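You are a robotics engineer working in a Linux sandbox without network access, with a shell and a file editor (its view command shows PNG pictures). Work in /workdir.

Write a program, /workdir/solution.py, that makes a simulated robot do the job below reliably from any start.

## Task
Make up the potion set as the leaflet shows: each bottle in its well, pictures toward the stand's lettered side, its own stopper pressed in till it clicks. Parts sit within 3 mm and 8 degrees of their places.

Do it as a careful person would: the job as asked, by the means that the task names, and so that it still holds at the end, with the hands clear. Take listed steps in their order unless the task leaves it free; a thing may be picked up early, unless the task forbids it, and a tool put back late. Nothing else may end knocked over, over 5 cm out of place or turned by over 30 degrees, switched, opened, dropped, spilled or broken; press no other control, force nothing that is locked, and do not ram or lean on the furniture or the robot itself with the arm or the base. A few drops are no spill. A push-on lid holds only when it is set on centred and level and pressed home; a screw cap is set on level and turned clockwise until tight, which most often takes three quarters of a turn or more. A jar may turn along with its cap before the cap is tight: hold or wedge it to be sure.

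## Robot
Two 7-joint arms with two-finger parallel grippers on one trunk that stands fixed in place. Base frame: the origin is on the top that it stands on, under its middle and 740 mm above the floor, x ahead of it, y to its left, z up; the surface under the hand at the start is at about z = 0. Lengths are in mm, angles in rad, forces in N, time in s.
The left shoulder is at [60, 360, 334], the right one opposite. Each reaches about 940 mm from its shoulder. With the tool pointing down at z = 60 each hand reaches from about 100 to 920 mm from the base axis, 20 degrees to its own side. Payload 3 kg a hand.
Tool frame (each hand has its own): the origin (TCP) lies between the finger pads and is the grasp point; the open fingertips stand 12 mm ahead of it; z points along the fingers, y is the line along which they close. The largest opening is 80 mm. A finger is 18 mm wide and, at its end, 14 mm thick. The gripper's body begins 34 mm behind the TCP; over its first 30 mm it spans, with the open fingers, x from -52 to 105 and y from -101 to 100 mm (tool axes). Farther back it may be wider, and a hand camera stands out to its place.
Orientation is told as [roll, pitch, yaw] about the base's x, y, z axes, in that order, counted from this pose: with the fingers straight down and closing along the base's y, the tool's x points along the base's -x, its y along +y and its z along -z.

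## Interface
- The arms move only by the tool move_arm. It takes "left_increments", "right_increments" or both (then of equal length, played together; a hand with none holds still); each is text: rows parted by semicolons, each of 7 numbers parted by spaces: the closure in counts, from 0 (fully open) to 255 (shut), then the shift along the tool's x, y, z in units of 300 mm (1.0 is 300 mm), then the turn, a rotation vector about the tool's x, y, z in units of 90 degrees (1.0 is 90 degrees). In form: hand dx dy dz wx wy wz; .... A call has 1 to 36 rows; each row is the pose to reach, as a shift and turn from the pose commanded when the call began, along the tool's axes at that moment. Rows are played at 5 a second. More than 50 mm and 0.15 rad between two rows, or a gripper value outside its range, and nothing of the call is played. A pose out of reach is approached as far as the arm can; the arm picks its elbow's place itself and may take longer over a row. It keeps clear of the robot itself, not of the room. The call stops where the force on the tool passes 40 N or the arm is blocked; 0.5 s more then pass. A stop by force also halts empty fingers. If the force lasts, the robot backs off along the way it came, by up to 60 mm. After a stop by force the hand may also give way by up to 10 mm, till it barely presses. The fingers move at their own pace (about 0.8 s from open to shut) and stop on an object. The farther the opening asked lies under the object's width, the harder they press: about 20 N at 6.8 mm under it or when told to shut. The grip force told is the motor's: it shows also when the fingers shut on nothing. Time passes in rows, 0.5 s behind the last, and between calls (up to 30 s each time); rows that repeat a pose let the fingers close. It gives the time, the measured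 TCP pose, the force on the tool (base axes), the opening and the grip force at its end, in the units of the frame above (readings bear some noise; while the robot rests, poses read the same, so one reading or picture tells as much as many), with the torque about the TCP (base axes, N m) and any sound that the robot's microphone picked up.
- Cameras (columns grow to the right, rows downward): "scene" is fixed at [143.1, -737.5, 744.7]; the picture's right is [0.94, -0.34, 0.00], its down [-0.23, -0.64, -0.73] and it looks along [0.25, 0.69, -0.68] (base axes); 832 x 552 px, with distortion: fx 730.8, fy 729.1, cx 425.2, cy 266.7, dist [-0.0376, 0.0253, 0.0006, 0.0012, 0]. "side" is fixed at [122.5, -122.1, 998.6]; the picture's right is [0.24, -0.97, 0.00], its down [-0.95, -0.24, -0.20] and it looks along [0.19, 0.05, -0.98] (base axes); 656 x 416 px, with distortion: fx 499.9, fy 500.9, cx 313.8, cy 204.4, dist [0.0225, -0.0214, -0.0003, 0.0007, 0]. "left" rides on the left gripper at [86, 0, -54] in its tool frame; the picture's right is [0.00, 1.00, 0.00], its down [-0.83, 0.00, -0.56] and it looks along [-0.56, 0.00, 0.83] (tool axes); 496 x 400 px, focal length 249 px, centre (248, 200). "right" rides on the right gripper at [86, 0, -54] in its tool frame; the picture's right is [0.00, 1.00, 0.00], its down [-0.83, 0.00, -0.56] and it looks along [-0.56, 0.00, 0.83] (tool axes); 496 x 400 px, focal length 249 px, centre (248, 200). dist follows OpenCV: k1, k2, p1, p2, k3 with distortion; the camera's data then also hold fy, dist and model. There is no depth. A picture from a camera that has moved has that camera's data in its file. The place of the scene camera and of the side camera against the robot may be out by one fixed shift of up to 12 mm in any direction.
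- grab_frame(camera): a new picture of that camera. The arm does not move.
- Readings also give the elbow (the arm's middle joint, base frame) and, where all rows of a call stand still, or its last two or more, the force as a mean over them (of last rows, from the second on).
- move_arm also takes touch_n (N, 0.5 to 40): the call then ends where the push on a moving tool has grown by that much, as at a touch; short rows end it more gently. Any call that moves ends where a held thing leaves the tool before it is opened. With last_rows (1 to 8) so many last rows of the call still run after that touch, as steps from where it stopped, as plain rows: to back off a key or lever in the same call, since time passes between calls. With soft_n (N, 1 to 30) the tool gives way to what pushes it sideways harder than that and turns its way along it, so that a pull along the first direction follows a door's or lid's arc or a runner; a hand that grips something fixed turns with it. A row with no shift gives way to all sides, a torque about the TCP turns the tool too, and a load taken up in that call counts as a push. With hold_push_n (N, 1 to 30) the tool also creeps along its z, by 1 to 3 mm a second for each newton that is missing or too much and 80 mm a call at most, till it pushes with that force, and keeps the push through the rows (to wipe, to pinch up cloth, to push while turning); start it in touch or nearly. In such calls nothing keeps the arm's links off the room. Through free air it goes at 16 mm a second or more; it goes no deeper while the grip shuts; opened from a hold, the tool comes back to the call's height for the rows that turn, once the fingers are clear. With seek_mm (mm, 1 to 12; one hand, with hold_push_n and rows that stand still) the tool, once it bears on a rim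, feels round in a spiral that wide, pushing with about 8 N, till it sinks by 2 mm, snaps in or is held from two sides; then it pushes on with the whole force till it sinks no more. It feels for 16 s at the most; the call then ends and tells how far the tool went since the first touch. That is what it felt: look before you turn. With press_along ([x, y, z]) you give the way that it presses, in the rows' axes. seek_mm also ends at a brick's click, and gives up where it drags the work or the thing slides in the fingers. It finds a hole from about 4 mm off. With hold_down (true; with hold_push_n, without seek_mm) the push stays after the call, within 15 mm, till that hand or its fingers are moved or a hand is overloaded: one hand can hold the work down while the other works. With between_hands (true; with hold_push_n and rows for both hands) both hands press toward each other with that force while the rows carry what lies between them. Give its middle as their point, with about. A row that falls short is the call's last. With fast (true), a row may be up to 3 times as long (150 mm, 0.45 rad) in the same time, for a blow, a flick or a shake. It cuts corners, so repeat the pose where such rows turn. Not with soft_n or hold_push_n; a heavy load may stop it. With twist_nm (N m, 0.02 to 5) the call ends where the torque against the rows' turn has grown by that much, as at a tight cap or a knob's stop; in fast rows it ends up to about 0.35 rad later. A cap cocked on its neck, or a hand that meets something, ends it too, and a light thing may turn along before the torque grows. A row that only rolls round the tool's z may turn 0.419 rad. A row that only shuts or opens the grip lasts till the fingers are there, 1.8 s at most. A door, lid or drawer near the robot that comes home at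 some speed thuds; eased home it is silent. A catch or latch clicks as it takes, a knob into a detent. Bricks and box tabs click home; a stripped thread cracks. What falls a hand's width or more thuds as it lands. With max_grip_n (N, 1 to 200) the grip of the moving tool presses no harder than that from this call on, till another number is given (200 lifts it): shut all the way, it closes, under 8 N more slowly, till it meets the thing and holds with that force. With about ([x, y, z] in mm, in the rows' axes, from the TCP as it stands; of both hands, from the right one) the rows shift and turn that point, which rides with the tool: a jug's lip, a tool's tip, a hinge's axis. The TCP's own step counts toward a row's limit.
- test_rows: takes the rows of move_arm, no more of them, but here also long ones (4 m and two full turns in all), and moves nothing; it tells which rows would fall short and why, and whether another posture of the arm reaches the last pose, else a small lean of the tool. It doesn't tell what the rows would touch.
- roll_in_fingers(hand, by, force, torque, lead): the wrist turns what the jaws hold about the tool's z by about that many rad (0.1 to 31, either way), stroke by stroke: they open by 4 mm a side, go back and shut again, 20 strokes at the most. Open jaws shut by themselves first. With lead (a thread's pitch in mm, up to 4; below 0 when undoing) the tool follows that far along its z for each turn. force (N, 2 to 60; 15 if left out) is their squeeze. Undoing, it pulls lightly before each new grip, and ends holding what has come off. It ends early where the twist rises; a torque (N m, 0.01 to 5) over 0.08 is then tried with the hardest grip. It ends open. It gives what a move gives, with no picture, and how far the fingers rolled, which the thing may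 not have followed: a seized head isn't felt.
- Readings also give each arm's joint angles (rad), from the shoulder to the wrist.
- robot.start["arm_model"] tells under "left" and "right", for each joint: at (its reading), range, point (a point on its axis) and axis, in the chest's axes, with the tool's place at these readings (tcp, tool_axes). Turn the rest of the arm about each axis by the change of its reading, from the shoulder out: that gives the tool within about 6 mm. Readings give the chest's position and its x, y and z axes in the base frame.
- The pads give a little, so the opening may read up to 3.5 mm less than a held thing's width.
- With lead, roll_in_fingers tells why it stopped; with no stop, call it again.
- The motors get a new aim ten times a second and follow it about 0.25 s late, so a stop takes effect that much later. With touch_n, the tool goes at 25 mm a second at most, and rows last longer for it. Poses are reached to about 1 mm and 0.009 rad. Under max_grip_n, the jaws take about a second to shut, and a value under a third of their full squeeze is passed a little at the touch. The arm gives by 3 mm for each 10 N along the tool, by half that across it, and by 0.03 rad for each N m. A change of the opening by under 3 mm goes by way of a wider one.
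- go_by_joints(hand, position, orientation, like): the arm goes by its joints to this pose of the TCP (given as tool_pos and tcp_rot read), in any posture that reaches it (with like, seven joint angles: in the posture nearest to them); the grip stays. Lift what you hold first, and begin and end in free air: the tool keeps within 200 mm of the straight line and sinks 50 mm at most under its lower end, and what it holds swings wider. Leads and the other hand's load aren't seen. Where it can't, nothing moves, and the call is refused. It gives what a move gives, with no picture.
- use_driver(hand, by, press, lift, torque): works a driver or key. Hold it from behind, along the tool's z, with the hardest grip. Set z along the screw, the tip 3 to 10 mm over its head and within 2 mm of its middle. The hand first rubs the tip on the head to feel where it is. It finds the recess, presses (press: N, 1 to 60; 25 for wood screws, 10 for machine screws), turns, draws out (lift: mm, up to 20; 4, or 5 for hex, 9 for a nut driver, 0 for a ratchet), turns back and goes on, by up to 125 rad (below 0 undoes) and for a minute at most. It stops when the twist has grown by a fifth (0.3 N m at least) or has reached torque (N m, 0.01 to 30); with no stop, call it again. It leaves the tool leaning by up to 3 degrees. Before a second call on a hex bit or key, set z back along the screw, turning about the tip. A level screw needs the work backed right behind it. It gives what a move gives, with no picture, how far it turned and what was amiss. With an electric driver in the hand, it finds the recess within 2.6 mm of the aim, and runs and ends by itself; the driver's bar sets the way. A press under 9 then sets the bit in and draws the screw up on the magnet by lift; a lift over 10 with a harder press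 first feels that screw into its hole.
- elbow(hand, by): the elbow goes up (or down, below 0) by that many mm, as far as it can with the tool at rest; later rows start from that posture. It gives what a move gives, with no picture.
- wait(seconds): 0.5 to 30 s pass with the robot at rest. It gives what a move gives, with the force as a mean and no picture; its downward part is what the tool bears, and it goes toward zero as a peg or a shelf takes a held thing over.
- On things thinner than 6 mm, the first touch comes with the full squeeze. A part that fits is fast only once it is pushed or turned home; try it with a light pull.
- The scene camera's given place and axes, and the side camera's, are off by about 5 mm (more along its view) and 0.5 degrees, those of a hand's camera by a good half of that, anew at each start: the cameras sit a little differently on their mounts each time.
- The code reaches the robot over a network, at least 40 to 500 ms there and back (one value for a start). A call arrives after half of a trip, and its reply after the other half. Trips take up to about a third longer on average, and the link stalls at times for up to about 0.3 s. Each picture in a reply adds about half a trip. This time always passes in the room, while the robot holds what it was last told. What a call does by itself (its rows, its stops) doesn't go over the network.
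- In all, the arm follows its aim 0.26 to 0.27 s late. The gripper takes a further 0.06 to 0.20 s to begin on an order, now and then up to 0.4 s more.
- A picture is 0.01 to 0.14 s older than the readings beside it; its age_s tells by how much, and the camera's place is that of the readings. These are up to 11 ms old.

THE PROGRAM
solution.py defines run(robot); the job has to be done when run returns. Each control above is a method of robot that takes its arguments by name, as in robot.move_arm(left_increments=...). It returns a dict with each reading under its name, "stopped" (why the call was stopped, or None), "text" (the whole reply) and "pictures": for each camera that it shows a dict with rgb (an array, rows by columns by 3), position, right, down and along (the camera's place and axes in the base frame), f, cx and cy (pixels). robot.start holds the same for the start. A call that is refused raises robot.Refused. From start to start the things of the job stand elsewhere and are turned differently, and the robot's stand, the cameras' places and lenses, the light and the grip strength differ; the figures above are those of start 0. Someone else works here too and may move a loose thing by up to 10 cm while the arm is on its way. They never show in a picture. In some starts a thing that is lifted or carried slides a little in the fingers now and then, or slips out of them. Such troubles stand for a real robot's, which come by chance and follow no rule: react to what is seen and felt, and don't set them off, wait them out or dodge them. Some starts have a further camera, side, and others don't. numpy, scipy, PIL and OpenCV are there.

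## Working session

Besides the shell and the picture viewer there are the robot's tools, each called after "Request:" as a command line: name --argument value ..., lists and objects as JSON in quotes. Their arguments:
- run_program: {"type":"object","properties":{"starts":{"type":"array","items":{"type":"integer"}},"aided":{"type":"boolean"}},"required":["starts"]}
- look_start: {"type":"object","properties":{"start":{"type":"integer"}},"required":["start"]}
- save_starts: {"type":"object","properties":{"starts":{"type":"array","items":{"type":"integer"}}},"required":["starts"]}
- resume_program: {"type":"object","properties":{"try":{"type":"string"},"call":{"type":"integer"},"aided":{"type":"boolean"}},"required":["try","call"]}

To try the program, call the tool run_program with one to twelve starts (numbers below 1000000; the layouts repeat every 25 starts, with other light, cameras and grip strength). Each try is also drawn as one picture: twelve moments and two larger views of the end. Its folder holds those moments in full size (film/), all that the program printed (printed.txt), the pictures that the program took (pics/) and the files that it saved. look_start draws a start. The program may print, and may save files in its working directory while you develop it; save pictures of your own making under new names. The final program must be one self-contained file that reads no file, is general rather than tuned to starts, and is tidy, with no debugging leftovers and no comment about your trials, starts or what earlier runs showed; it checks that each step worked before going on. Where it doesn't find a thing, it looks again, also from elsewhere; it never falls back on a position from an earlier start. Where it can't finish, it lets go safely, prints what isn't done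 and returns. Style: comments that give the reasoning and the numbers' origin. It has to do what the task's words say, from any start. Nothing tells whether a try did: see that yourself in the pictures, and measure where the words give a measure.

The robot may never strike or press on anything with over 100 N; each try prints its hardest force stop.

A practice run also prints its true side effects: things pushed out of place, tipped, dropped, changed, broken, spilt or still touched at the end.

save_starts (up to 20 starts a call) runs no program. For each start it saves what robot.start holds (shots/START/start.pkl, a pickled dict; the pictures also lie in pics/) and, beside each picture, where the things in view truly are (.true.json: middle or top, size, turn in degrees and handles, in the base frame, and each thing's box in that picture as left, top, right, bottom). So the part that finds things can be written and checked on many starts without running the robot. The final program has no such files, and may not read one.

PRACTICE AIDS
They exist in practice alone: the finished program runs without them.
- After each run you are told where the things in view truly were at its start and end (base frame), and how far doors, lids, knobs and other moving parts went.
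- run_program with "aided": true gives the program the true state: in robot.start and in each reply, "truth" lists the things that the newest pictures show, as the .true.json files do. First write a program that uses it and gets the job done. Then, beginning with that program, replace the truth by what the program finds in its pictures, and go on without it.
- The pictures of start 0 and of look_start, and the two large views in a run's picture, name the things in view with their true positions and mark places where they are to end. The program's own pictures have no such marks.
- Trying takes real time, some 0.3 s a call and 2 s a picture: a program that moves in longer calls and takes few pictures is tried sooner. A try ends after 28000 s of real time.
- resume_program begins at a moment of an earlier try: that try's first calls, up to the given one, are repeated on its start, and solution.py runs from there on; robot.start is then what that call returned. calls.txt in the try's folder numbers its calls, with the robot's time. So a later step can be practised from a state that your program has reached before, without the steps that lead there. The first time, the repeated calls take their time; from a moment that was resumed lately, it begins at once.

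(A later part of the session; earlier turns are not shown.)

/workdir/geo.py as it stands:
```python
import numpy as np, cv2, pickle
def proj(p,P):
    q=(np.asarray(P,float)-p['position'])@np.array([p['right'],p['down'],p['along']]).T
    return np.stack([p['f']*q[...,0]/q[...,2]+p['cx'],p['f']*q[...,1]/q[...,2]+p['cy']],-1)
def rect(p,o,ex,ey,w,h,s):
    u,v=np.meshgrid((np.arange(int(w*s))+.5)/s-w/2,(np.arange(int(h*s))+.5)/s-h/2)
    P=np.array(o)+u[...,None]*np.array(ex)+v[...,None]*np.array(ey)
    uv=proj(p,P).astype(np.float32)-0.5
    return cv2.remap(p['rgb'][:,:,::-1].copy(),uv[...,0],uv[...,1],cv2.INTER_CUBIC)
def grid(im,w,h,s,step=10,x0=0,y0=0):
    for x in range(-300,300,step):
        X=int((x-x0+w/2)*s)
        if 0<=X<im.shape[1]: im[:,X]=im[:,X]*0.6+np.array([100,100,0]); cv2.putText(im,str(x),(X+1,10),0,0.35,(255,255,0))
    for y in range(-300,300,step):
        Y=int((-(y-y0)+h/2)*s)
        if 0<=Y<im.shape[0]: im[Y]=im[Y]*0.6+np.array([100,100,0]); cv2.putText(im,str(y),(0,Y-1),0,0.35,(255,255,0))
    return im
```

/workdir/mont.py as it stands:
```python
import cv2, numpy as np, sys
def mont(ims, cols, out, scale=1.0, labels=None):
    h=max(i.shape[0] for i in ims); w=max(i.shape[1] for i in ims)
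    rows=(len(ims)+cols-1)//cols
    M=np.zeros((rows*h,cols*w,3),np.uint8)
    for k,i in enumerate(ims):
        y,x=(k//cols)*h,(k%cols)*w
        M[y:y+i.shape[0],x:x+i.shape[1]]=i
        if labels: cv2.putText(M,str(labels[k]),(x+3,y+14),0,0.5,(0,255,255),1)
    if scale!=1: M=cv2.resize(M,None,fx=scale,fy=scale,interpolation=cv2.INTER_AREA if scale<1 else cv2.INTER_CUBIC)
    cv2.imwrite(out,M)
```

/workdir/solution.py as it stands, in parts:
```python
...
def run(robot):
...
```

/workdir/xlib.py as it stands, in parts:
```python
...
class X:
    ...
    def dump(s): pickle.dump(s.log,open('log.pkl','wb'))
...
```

View /workdir/v/a.png

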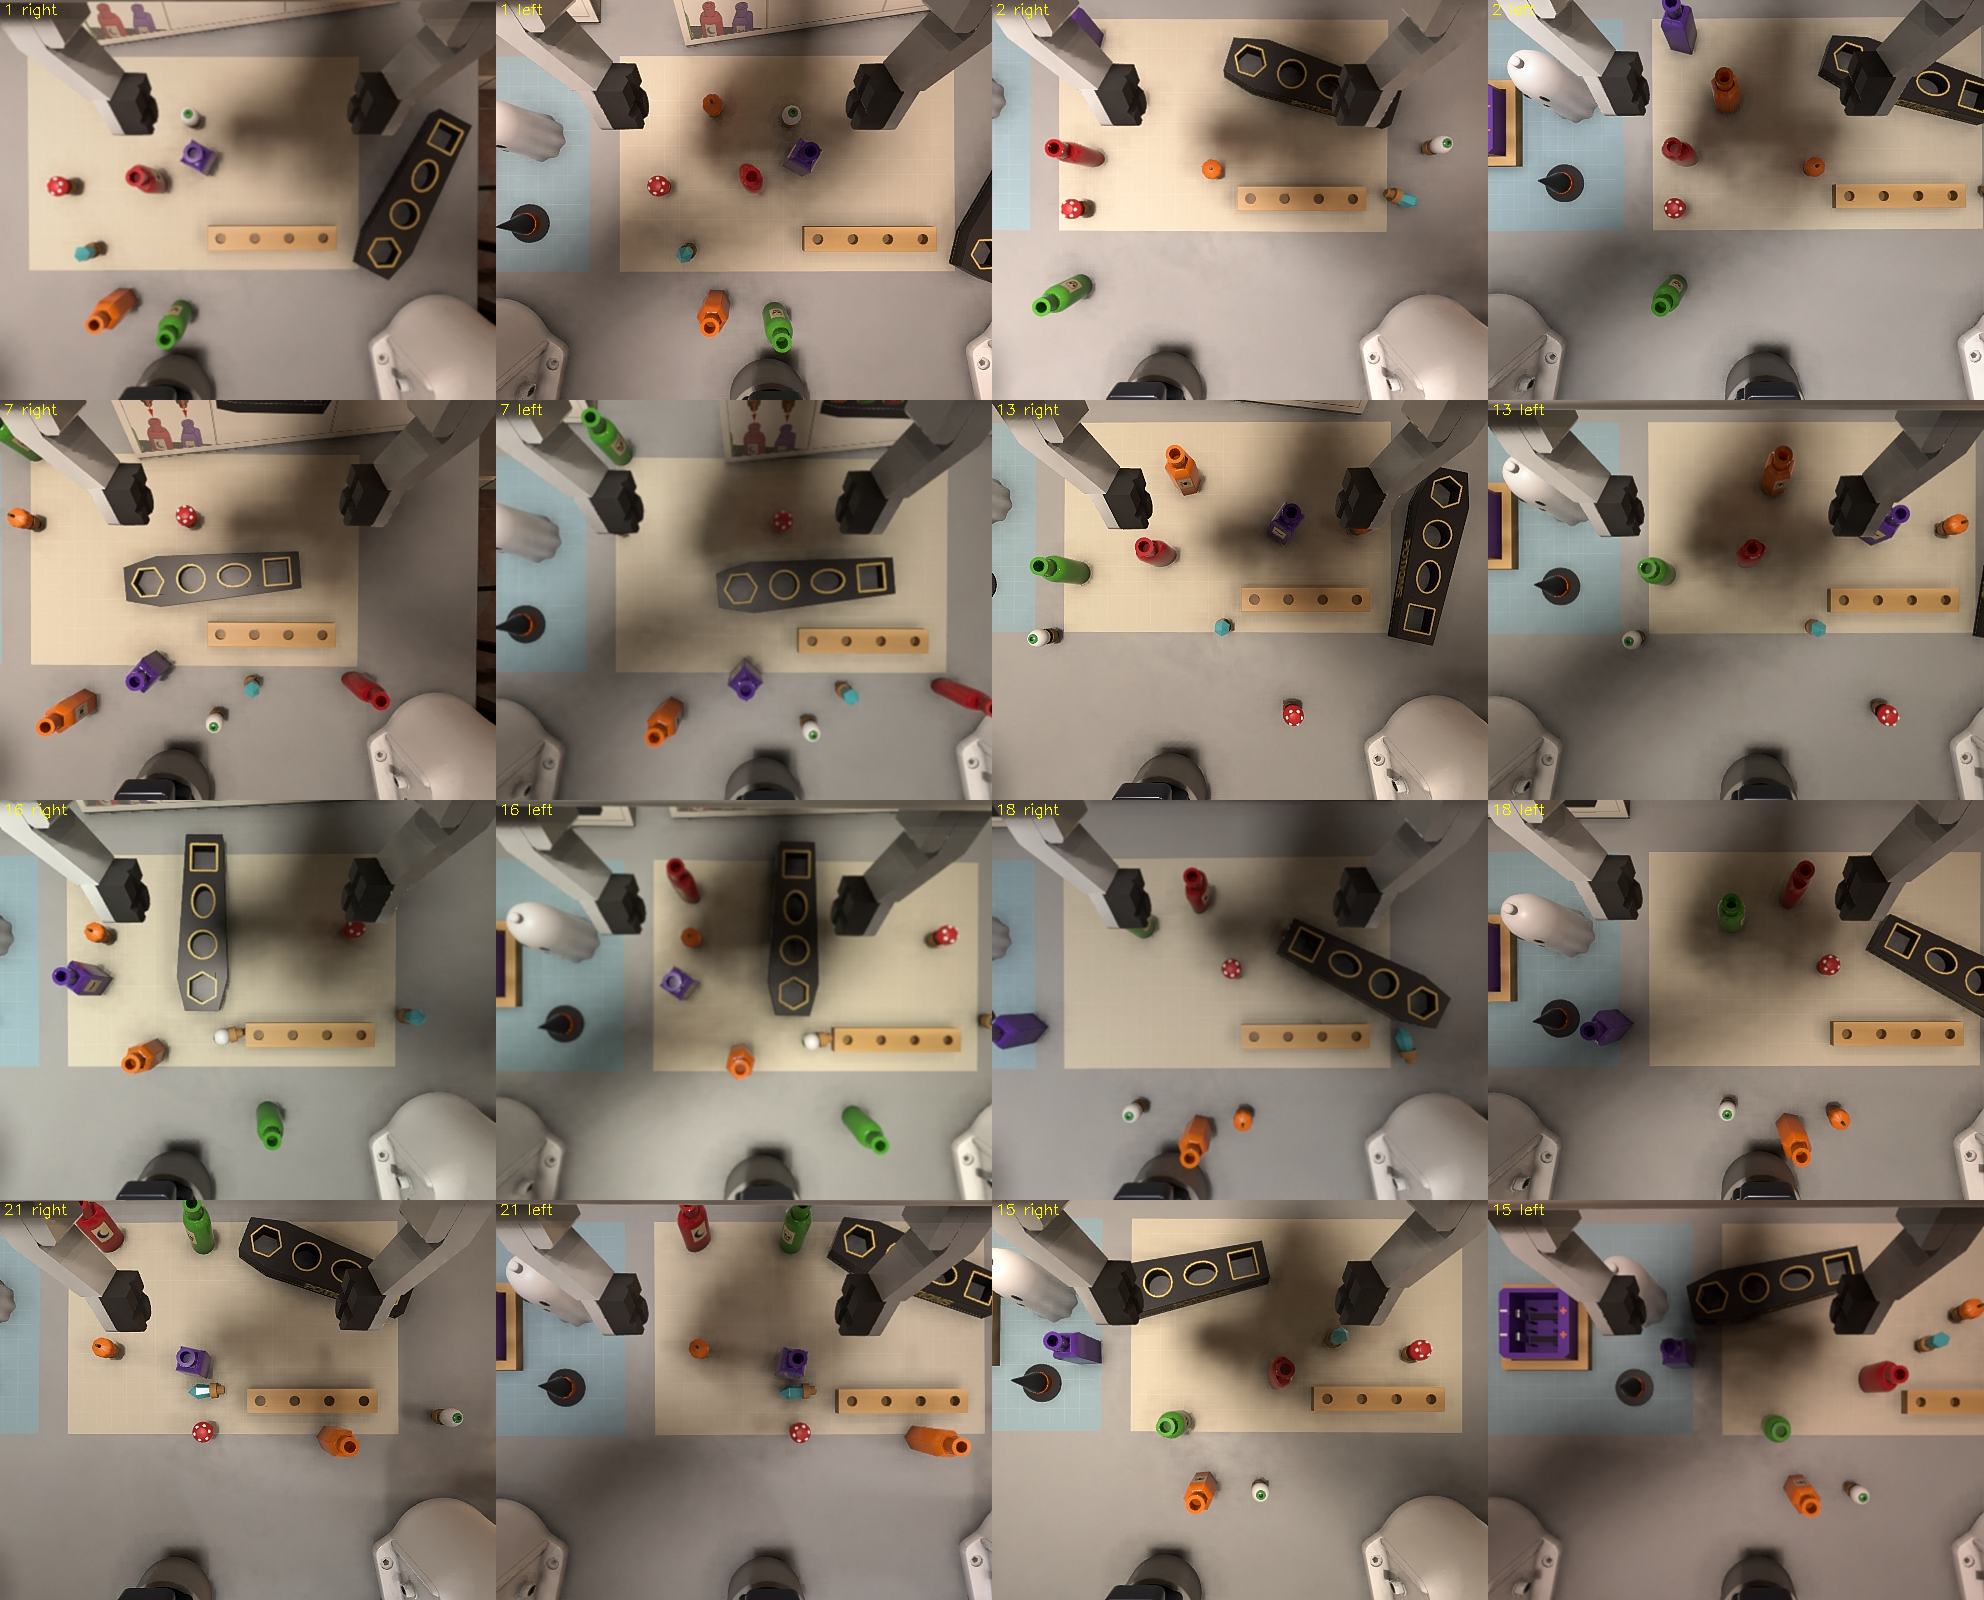

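```bash
cd /workdir; python - <<'E'
import pickle,cv2,numpy as np
from mont import mont
from geo import *
ims=[];lab=[]
for run in('005_start0','006_start0','007_start25'):
    L=pickle.load(open(f'runs/{run}/log.pkl','rb'))
    for i,l in enumerate(L):
        if l[1] not in('left','right') or not l[4]: continue
        for t in l[4]:
            if t['name']=='crystal stopper':
                c=np.array(t['centre']); d=c-l[2]['position']; 
                if np.linalg.norm(d)<190:
                    el=np.degrees(np.arcsin(-d[2]/np.linalg.norm(d))); h=np.r_[d[:2],0]/np.linalg.norm(d[:2])
                    print(run,i,l[0],round(np.linalg.norm(d)),round(el),t)
                    im=rect(l[2],[c[0],c[1],c[2]],np.cross(h,[0,0,1]),[0,0,-1],40,64,8)
                    ims.append(grid(im,40,64,8,5,0,24.5)); lab.append(f'{run[:3]} {i} {el:.0f}')
mont(ims[:12],6,'v/a.png',1,lab)
E
```

```text
005_start0 6 oval potion bottle 175 53 {'name': 'crystal stopper', 'centre': [162.0, -227.0, 25.0], 'size': [21.0, 21.0, 49.0], 'yaw': 154.0, 'tilt': 0, 'foot_top_z': [0.0, 49.0]}
005_start0 7 oval potion bottle 174 53 {'name': 'crystal stopper', 'centre': [162.0, -227.0, 25.0], 'size': [21.0, 21.0, 49.0], 'yaw': 154.0, 'tilt': 0, 'foot_top_z': [0.0, 49.0]}
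005_start0 8 oval potion bottle 171 55 {'name': 'crystal stopper', 'centre': [162.0, -227.0, 25.0], 'size': [21.0, 21.0, 49.0], 'yaw': 154.0, 'tilt': 0, 'foot_top_z': [0.0, 49.0]}
005_start0 15 round potion bottle 182 45 {'name': 'crystal stopper', 'centre': [162.0, -227.0, 25.0], 'size': [21.0, 21.0, 49.0], 'yaw': 154.0, 'tilt': 0, 'foot_top_z': [0.0, 49.0]}
005_start0 16 round potion bottle 165 51 {'name': 'crystal stopper', 'centre': [162.0, -227.0, 25.0], 'size': [21.0, 21.0, 49.0], 'yaw': 154.0, 'tilt': 0, 'foot_top_z': [0.0, 49.0]}
005_start0 19 six-sided potion bottle 176 47 {'name': 'crystal stopper', 'centre': [162.0, -227.0, 25.0], 'size': [21.0, 21.0, 49.0], 'yaw': 154.0, 'tilt': 0, 'foot_top_z': [0.0, 49.0]}
006_start0 17 held oval potion bottle 120 38 {'name': 'crystal stopper', 'centre': [162.0, -227.0, 25.0], 'size': [21.0, 21.0, 49.0], 'yaw': 154.0, 'tilt': 0, 'foot_top_z': [0.0, 49.0]}
007_start25 16 pre oval potion bottle 134 44 {'name': 'crystal stopper', 'centre': [162.0, -227.0, 25.0], 'size': [21.0, 21.0, 49.0], 'yaw': 154.0, 'tilt': 0, 'foot_top_z': [0.0, 49.0]}
007_start25 17 at oval potion bottle 121 37 {'name': 'crystal stopper', 'centre': [162.0, -227.0, 25.0], 'size': [21.0, 21.0, 49.0], 'yaw': 154.0, 'tilt': 0, 'foot_top_z': [0.0, 49.0]}
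007_start25 18 held oval potion bottle 121 37 {'name': 'crystal stopper', 'centre': [162.0, -227.0, 25.0], 'size': [21.0, 21.0, 49.0], 'yaw': 154.0, 'tilt': 0, 'foot_top_z': [0.0, 49.0]}
```

View /workdir/v/a.png

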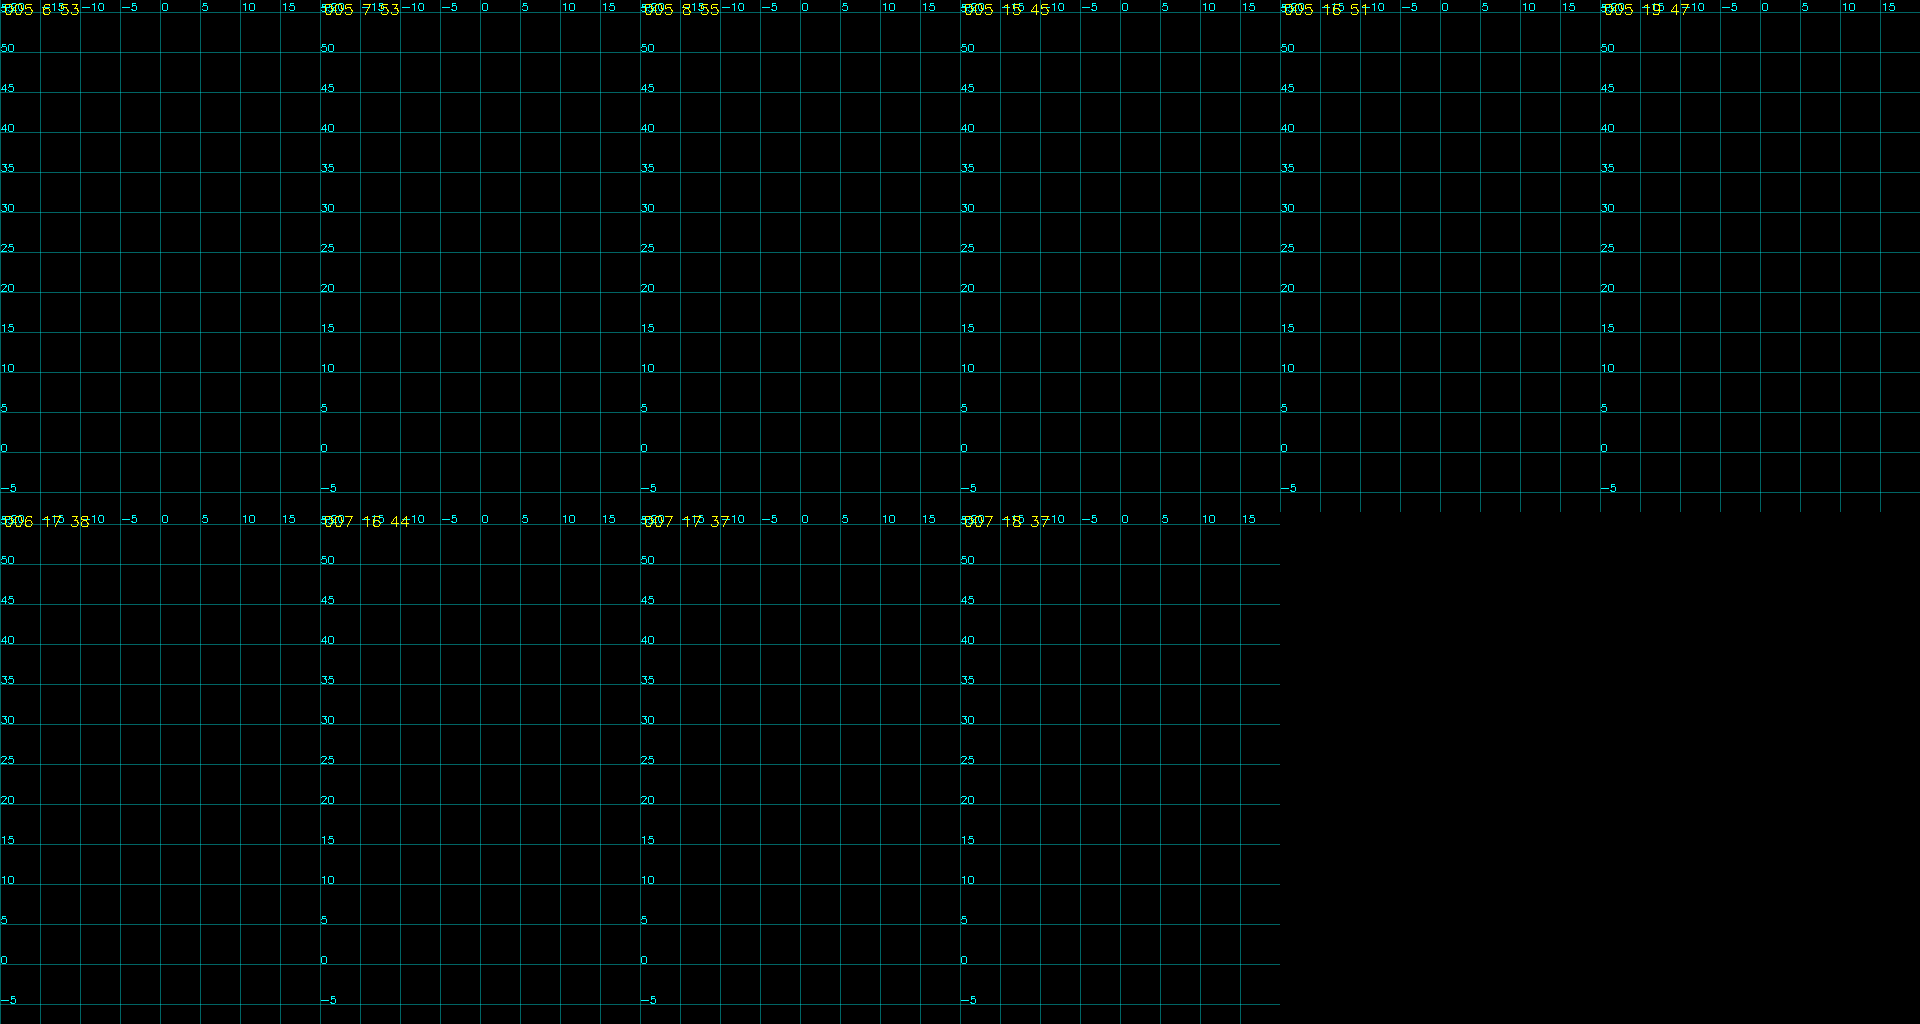

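```bash
cd /workdir; python - <<'E'
import pickle,cv2,numpy as np,glob
from mont import mont
from geo import *
C=[]
for run in sorted(glob.glob('runs/00[5-8]*')):
    L=pickle.load(open(f'{run}/log.pkl','rb'))
    for i,l in enumerate(L):
        if l[1] not in('left','right') or not l[4]: continue
        for t in l[4]:
            if t['name']=='crystal stopper':
                c=np.array(t['centre']); d=c-l[2]['position']; uv=proj(l[2],c); z=d@l[2]['along']
                if z>0 and 20<uv[0]<476 and 20<uv[1]<380:
                    el=np.degrees(np.arcsin(-d[2]/np.linalg.norm(d)))
                    C.append((z+2*el,run,i,l,c,d,el,t))
C.sort(key=lambda c:c[0]); ims=[];lab=[]
for _,run,i,l,c,d,el,t in C[:12]:
    h=np.r_[d[:2],0]/np.linalg.norm(d[:2])
    im=rect(l[2],c,np.cross(h,[0,0,1]),[0,0,-1],40,64,8)
    ims.append(grid(im,40,64,8,5,0,24.5)); lab.append(f'            {run[5:8]} {i} el{el:.0f} d{np.linalg.norm(d):.0f}')
mont(ims,6,'v/a.png',1,lab)
E
```

```text
(no output)
```

View /workdir/v/a.png

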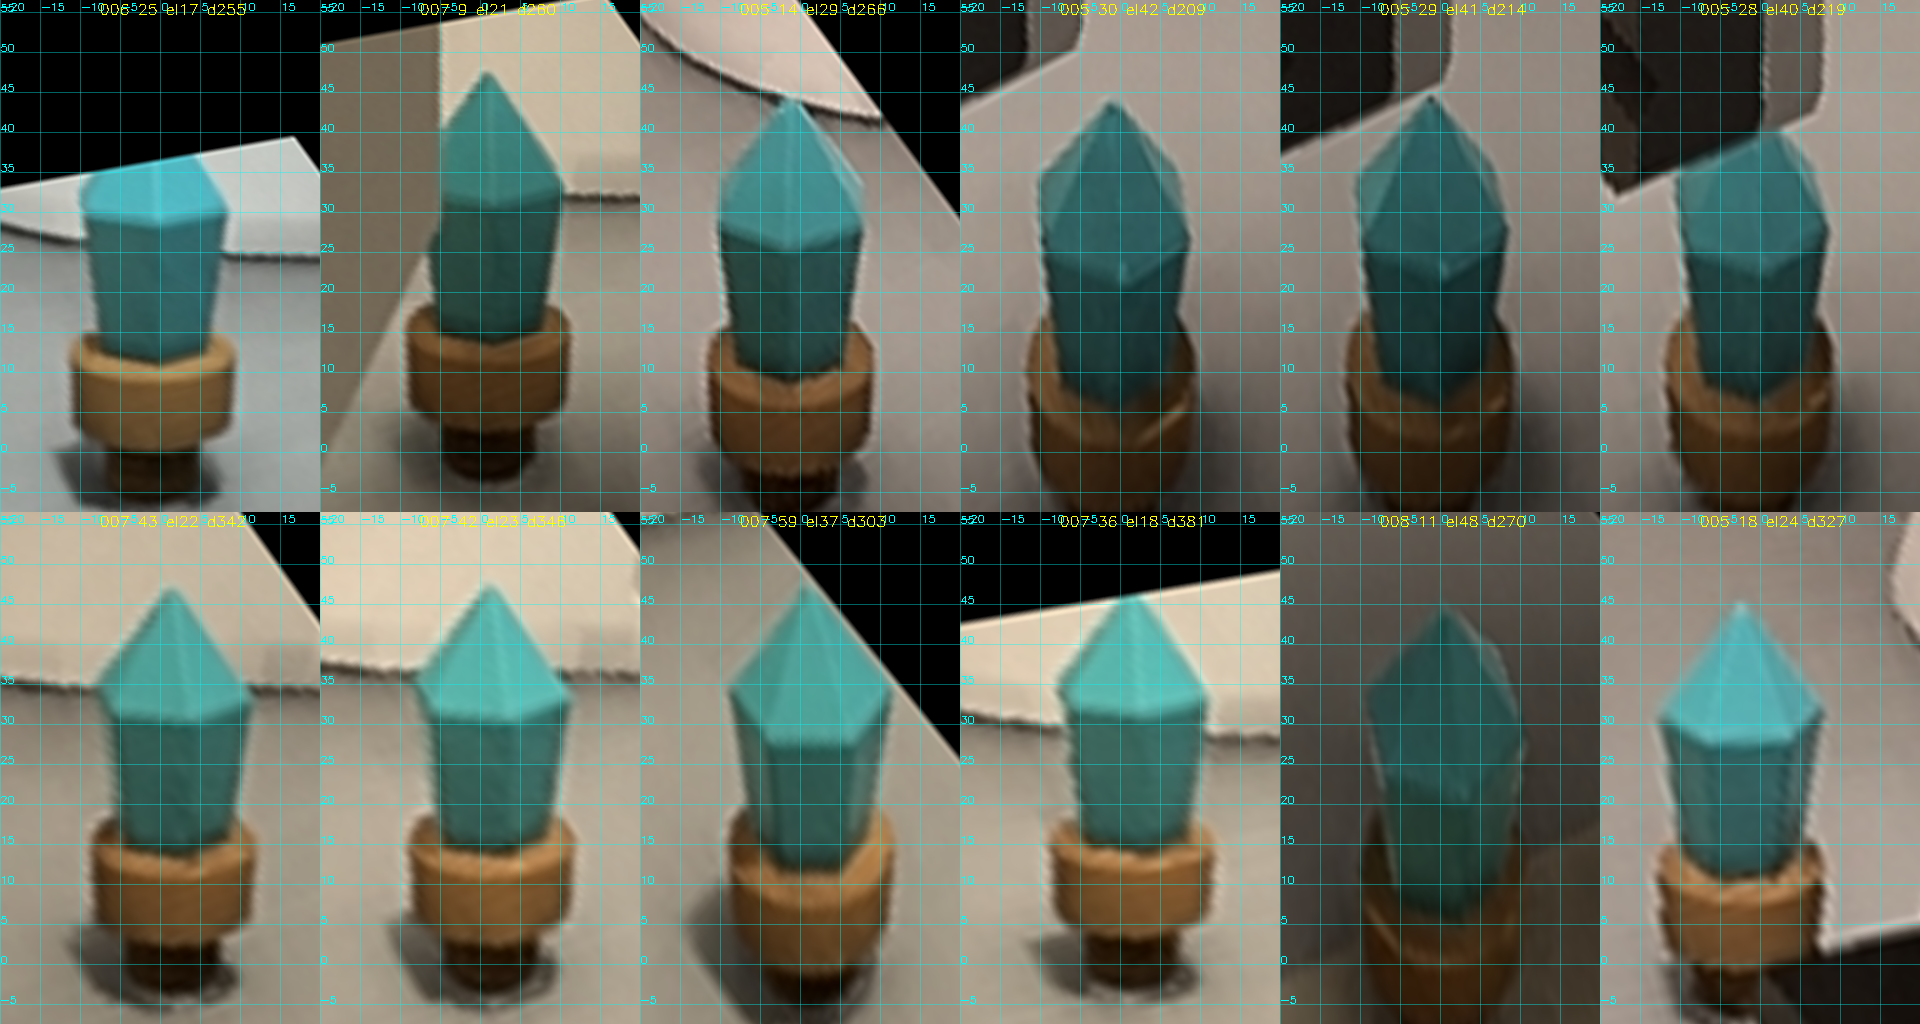

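```bash
mkdir -p /workdir/src && cd /workdir && cat > src/a_shapes.py <<'E'
"""Make up the potion set: four bottles into their wells, then a stopper into each.

Everything is measured with the two hand cameras, whose poses the robot gives to
0.1 mm.  Lengths are in mm, angles in rad, forces in N; a pose is a 4 x 4 matrix.
"""
from dataclasses import dataclass, field

import cv2
import numpy as np
from scipy import ndimage
from scipy.optimize import least_squares
from scipy.spatial import cKDTree
from scipy.spatial.transform import Rotation

TURN = 2 * np.pi
UP = np.array([0.0, 0.0, 1.0])
rad = np.radians


# ------------------------------------------------------------------ geometry

def frame(axes=np.eye(3), origin=(0, 0, 0)):
    pose = np.eye(4)
    pose[:3, :3], pose[:3, 3] = axes, origin
    return pose


def shift(x, y, z):
    return frame(origin=(x, y, z))


def spin(axis, angle):
    return frame(Rotation.from_euler(axis, angle).as_matrix())


def nudge(six):
    """The pose of a shift (first three numbers) and a rotation vector (last three)."""
    return frame(Rotation.from_rotvec(six[3:]).as_matrix(), six[:3])


def turn_between(a, b):
    """Rotation vector from pose a to pose b, in a's axes."""
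    return Rotation.from_matrix(a[:3, :3].T @ b[:3, :3]).as_rotvec()


def inverse(pose):
    return frame(pose[:3, :3].T, -pose[:3, :3].T @ pose[:3, 3])


def apply(pose, points):
    return np.asarray(points, float) @ pose[:3, :3].T + pose[:3, 3]


def length(vectors):
    return np.linalg.norm(vectors, axis=-1)


def unit(vectors):
    return vectors / np.maximum(length(vectors), 1e-9)[..., None]


def wrap(angle):
    return (angle + np.pi) % TURN - np.pi


def heading(vector):
    return np.arctan2(vector[1], vector[0])


def tilt_of(pose):
    return np.arccos(np.clip(pose[2, 2], -1, 1))


def lattice(*ranges):
    """All points of a grid, given as one array of values for each coordinate."""
    return np.stack(np.meshgrid(*ranges, indexing='ij'), -1).reshape(-1, len(ranges))


# -------------------------------------------------------------------- shapes
# The sizes of the set's parts, as measured in close pictures and between the jaws.
# A part's frame has its origin under the middle of its foot; a bottle's picture
# and the stand's letters both face -y, so a seated bottle has the stand's axes.

def polygon(corners, rx=1.0, ry=None, first=0.0):
    angles = first + np.arange(corners) * TURN / corners
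    return np.c_[rx * np.cos(angles), (ry or rx) * np.sin(angles)]


CIRCLE = polygon(24)


@dataclass(eq=False)
class Piece:
    """A convex piece: a cross-section, scaled at a few heights."""
    colour: str
    section: np.ndarray
    profile: list

    def __post_init__(self):
        self.corners = np.vstack([self.ring(z) for z, _ in self.profile])

    def ring(self, z):
        scale = np.interp(z, *zip(*self.profile))
        return np.c_[self.section * scale, np.full(len(self.section), z)]


@dataclass(eq=False)
class Kind:
    name: str
    colour: str
    pieces: list
    mark: float        # height of the middle of the coloured body or head
    flats: tuple = ()  # directions in which a bottle has faces for the pads
    rests: tuple = ()  # tilts at which it can lie on the table

    def __post_init__(self):
        self.corners = np.vstack([piece.corners for piece in self.pieces])
        self.height = self.corners[:, 2].max()
        self.is_bottle = self.height > 60
        self.skin = np.vstack([piece.ring(z)[::max(1, len(piece.section) // 12)] for piece in self.pieces
                               for z in np.r_[piece.profile[0][0]:piece.profile[-1][0]:7, piece.profile[-1][0]]])


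def bottle(name, colour, section, flats):
    return Kind(name + ' bottle', colour,
                [Piece(colour, section, [(0, 1), (46, 1), (51, 0.86), (54.5, 0.62)]),
                 Piece(colour, CIRCLE, [(54, 8.75), (67, 8.75)]),
                 Piece(colour, CIRCLE, [(67, 10), (70, 10)])],
                25, tuple(rad(flats)), (rad(90),))


def stopper(name, colour, head, mark, rests):
    return Kind(name + ' stopper', colour,
                [Piece('cork', CIRCLE, [(0, 4.5), (2, 6), (8, 6)]),
                 Piece('cork', CIRCLE, [(8, 10.5), (16, 10.5), (17, 9.5)])] + head,
                mark, rests=tuple(rad(rests)))


# In the order of the leaflet's steps, which is also that of the wells.
BOTTLES = [bottle('six-sided', 'orange', polygon(6, 18.5), range(30, 360, 60)),
           bottle('round', 'green', polygon(32, 16), ()),
           bottle('oval', 'red', polygon(32, 19, 12.5), (90, 270)),
           bottle('square', 'purple', polygon(4, 15 * 2 ** 0.5, first=TURN / 8), range(0, 360, 90))]
STOPPERS = [
    stopper('crystal', 'cyan', [Piece('cyan', polygon(6), [(17, 7.5), (35, 10), (49, 0.3)])], 31, (94,)),
    stopper('toadstool', 'red',
            [Piece('white', CIRCLE, [(17, 5.5), (25.5, 4.5)]),
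             Piece('red', CIRCLE, [(25.5, 12.3), (28, 12.5), (31, 11.4), (34, 9), (36.5, 5.5), (38, 1)])], 30, (82,)),
    stopper('eyeball', 'white',
            [Piece('white', CIRCLE, [(27.5 - 11 * np.cos(a), 11 * np.sin(a)) for a in np.linspace(0.2, 3.1, 12)])],
            27.5, (89,)),
    stopper('pumpkin', 'orange',
            [Piece('orange', CIRCLE, [(17, 6), (19, 10), (22, 12), (26, 12.5), (30, 11.8), (33.5, 9.5), (36, 5)]),
             Piece('stem', polygon(8), [(35, 1.8), (42, 1.8)])], 26, (83, 134))]
KINDS = BOTTLES + STOPPERS

STAND_TOP = 20.0
STAND_OUTLINE = np.array([(-114, -22), (-70, -33), (114, -24), (114, 24), (-70, 33), (-114, 22)], float)
WELLS = [shift(x, 0, 4) for x in (-84, -28, 28, 84)]  # a seated bottle in the stand's frame
SEAT = shift(0, 0, 62)                                # a seated stopper in its bottle's frame
E
cat > t_col.py <<'E'
import pickle,glob,sys
exec(open('src/a_shapes.py').read())
from geo import proj
def kind_of(n):
    for k in KINDS:
        if k.name.split()[0]==n.split()[0] and k.name.split()[-1]==n.split()[-1]: return k
S={}
def add(k,v): S.setdefault(k,[]).append(v)
rng=np.random.default_rng(0)
for run in sorted(glob.glob('runs/008*')):
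    L=pickle.load(open(f'{run}/log.pkl','rb'))
    for cam in('right','left'):
        V=[l for l in L if l[1]==cam]
        G=np.c_[lattice(np.arange(80,200,4.),np.arange(-220,220,4.))]; G=np.c_[G,0*G[:,0]]
        def samp(l,P):
            uv=proj(l[2],P); ok=(uv[:,0]>2)&(uv[:,0]<494)&(uv[:,1]>2)&(uv[:,1]<260)&((P-l[2]['position'])@l[2]['along']>0); uv=uv[ok].astype(int); return l[2]['rgb'][uv[:,1],uv[:,0]].astype(float)
        g=np.vstack([samp(l,G) for l in V[:4]]); g=g[g.sum(1)>np.median(g.sum(1))]; w=np.median(g,0); print(run,cam,w, (w/w.mean()).round(2))
        for l in V:
            im=l[2]['rgb']/w
            for t in l[4]:
                k=kind_of(t['name'])
                if k and t['tilt']==0:
                    T=shift(*t['centre'][:2],0)@spin('z',rad(t['yaw']))
                    if (T[:3,3]-l[2]['position'])@l[2]['along']<60: continue
                    M=np.zeros(im.shape[:2],np.uint8)
                    for i,p in enumerate(k.pieces): cv2.fillConvexPoly(M,cv2.convexHull(np.round(proj(l[2],apply(T,p.corners))-.5).astype(np.int32)),1+(p.colour==k.colour)+2*(p.colour=='cork'))
                    M[260:]=0
                    add(k.name,im[cv2.erode((M==2).astype(np.uint8),np.ones((5,5)))>0])
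                    if not k.is_bottle: add('cork',im[cv2.erode((M==3).astype(np.uint8),np.ones((4,4)))>0])
            for n,(x0,x1,y0,y1) in dict(grey=(60,180,-200,200),beige=(290,430,-250,0),blue=(250,430,170,400)).items():
                P=np.c_[rng.uniform(x0,x1,400),rng.uniform(y0,y1,400),np.zeros(400)]; add(n,samp(l,P)/w)
import matplotlib; matplotlib.use('Agg'); import matplotlib.pyplot as plt
f,ax=plt.subplots(3,4,figsize=(20,14))
for a,(n,v) in zip(ax.flat,S.items()):
    v=np.vstack(v); v=v[rng.permutation(len(v))[:6000]]; hsv=cv2.cvtColor(v[None].astype(np.float32),cv2.COLOR_RGB2HSV)[0]
    a.scatter((hsv[:,0]+40)%360-40,hsv[:,1],c=np.clip(v*.6,0,1),s=4); a.set_title(n); a.set_ylim(0,1); a.set_xlim(-40,320); a.grid(); a.set_facecolor('#dde'); a.set_xticks(range(-40,320,20))
plt.tight_layout(); plt.savefig('v/a.png',dpi=90)
pickle.dump(S,open('v/col.pkl','wb'))
E
python t_col.py
```

```text
runs/008_start1 right [200. 173. 158.] [1.13 0.98 0.89]
runs/008_start1 left [184. 164. 151.] [1.11 0.99 0.91]
runs/008_start13 right [179. 165. 151.] [1.08 1.   0.92]
runs/008_start13 left [159. 150. 138.] [1.07 1.01 0.93]
runs/008_start15 right [182. 168. 154.] [1.08 1.   0.92]
runs/008_start15 left [162. 142. 132.] [1.11 0.98 0.91]
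runs/008_start16 right [182. 181. 167.] [1.03 1.02 0.95]
runs/008_start16 left [197. 191. 173.] [1.05 1.02 0.93]
runs/008_start18 right [164. 158. 150.] [1.04 1.   0.95]
runs/008_start18 left [158. 146. 134.] [1.08 1.   0.92]
runs/008_start2 right [210. 194. 184.] [1.07 0.99 0.94]
runs/008_start2 left [199. 189. 181.] [1.05 1.   0.95]
runs/008_start21 right [156. 148. 139.] [1.06 1.   0.94]
runs/008_start21 left [158. 148. 141.] [1.06 0.99 0.95]
runs/008_start7 right [184. 166. 148.] [1.11 1.   0.89]
runs/008_start7 left [181. 170. 158.] [1.07 1.   0.93]Traceback (most recent call last):
  File "/workdir/t_col.py", line 32, in <module>
    import matplotlib; matplotlib.use('Agg'); import matplotlib.pyplot as plt
    ^^^^^^^^^^^^^^^^^
ModuleNotFoundError: No module named 'matplotlib'
```

```bash
cd /workdir && sed -i '/^import matplotlib/,$d' t_col.py && cat >> t_col.py <<'E'
from mont import mont
ims=[]
for n,v in S.items():
    v=np.vstack(v); v=v[rng.permutation(len(v))[:9000]]; hsv=cv2.cvtColor(v[None].astype(np.float32),cv2.COLOR_RGB2HSV)[0]
    im=np.full((320,600,3),(235,220,220),np.uint8)
    X=lambda h:int(((h+40)%360)*600/360)
    for h in range(-40,320,20): im[:,X(h)]=180; cv2.putText(im,str(h),(X(h),315),0,.35,(0,0,0))
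    for s in range(10): im[int(300-30*s)]=180
    for (h,s,_),c in zip(hsv,v): cv2.circle(im,(X(h),int(300-300*s)),1,tuple(float(x) for x in np.clip(c[::-1]*150,0,255)),-1)
    cv2.putText(im,n,(300,20),0,.6,(0,0,0)); ims.append(im)
mont(ims,3,'v/a.png')
pickle.dump(S,open('v/col.pkl','wb'))
E
python t_col.py >/dev/null
```

```text
(no output)
```

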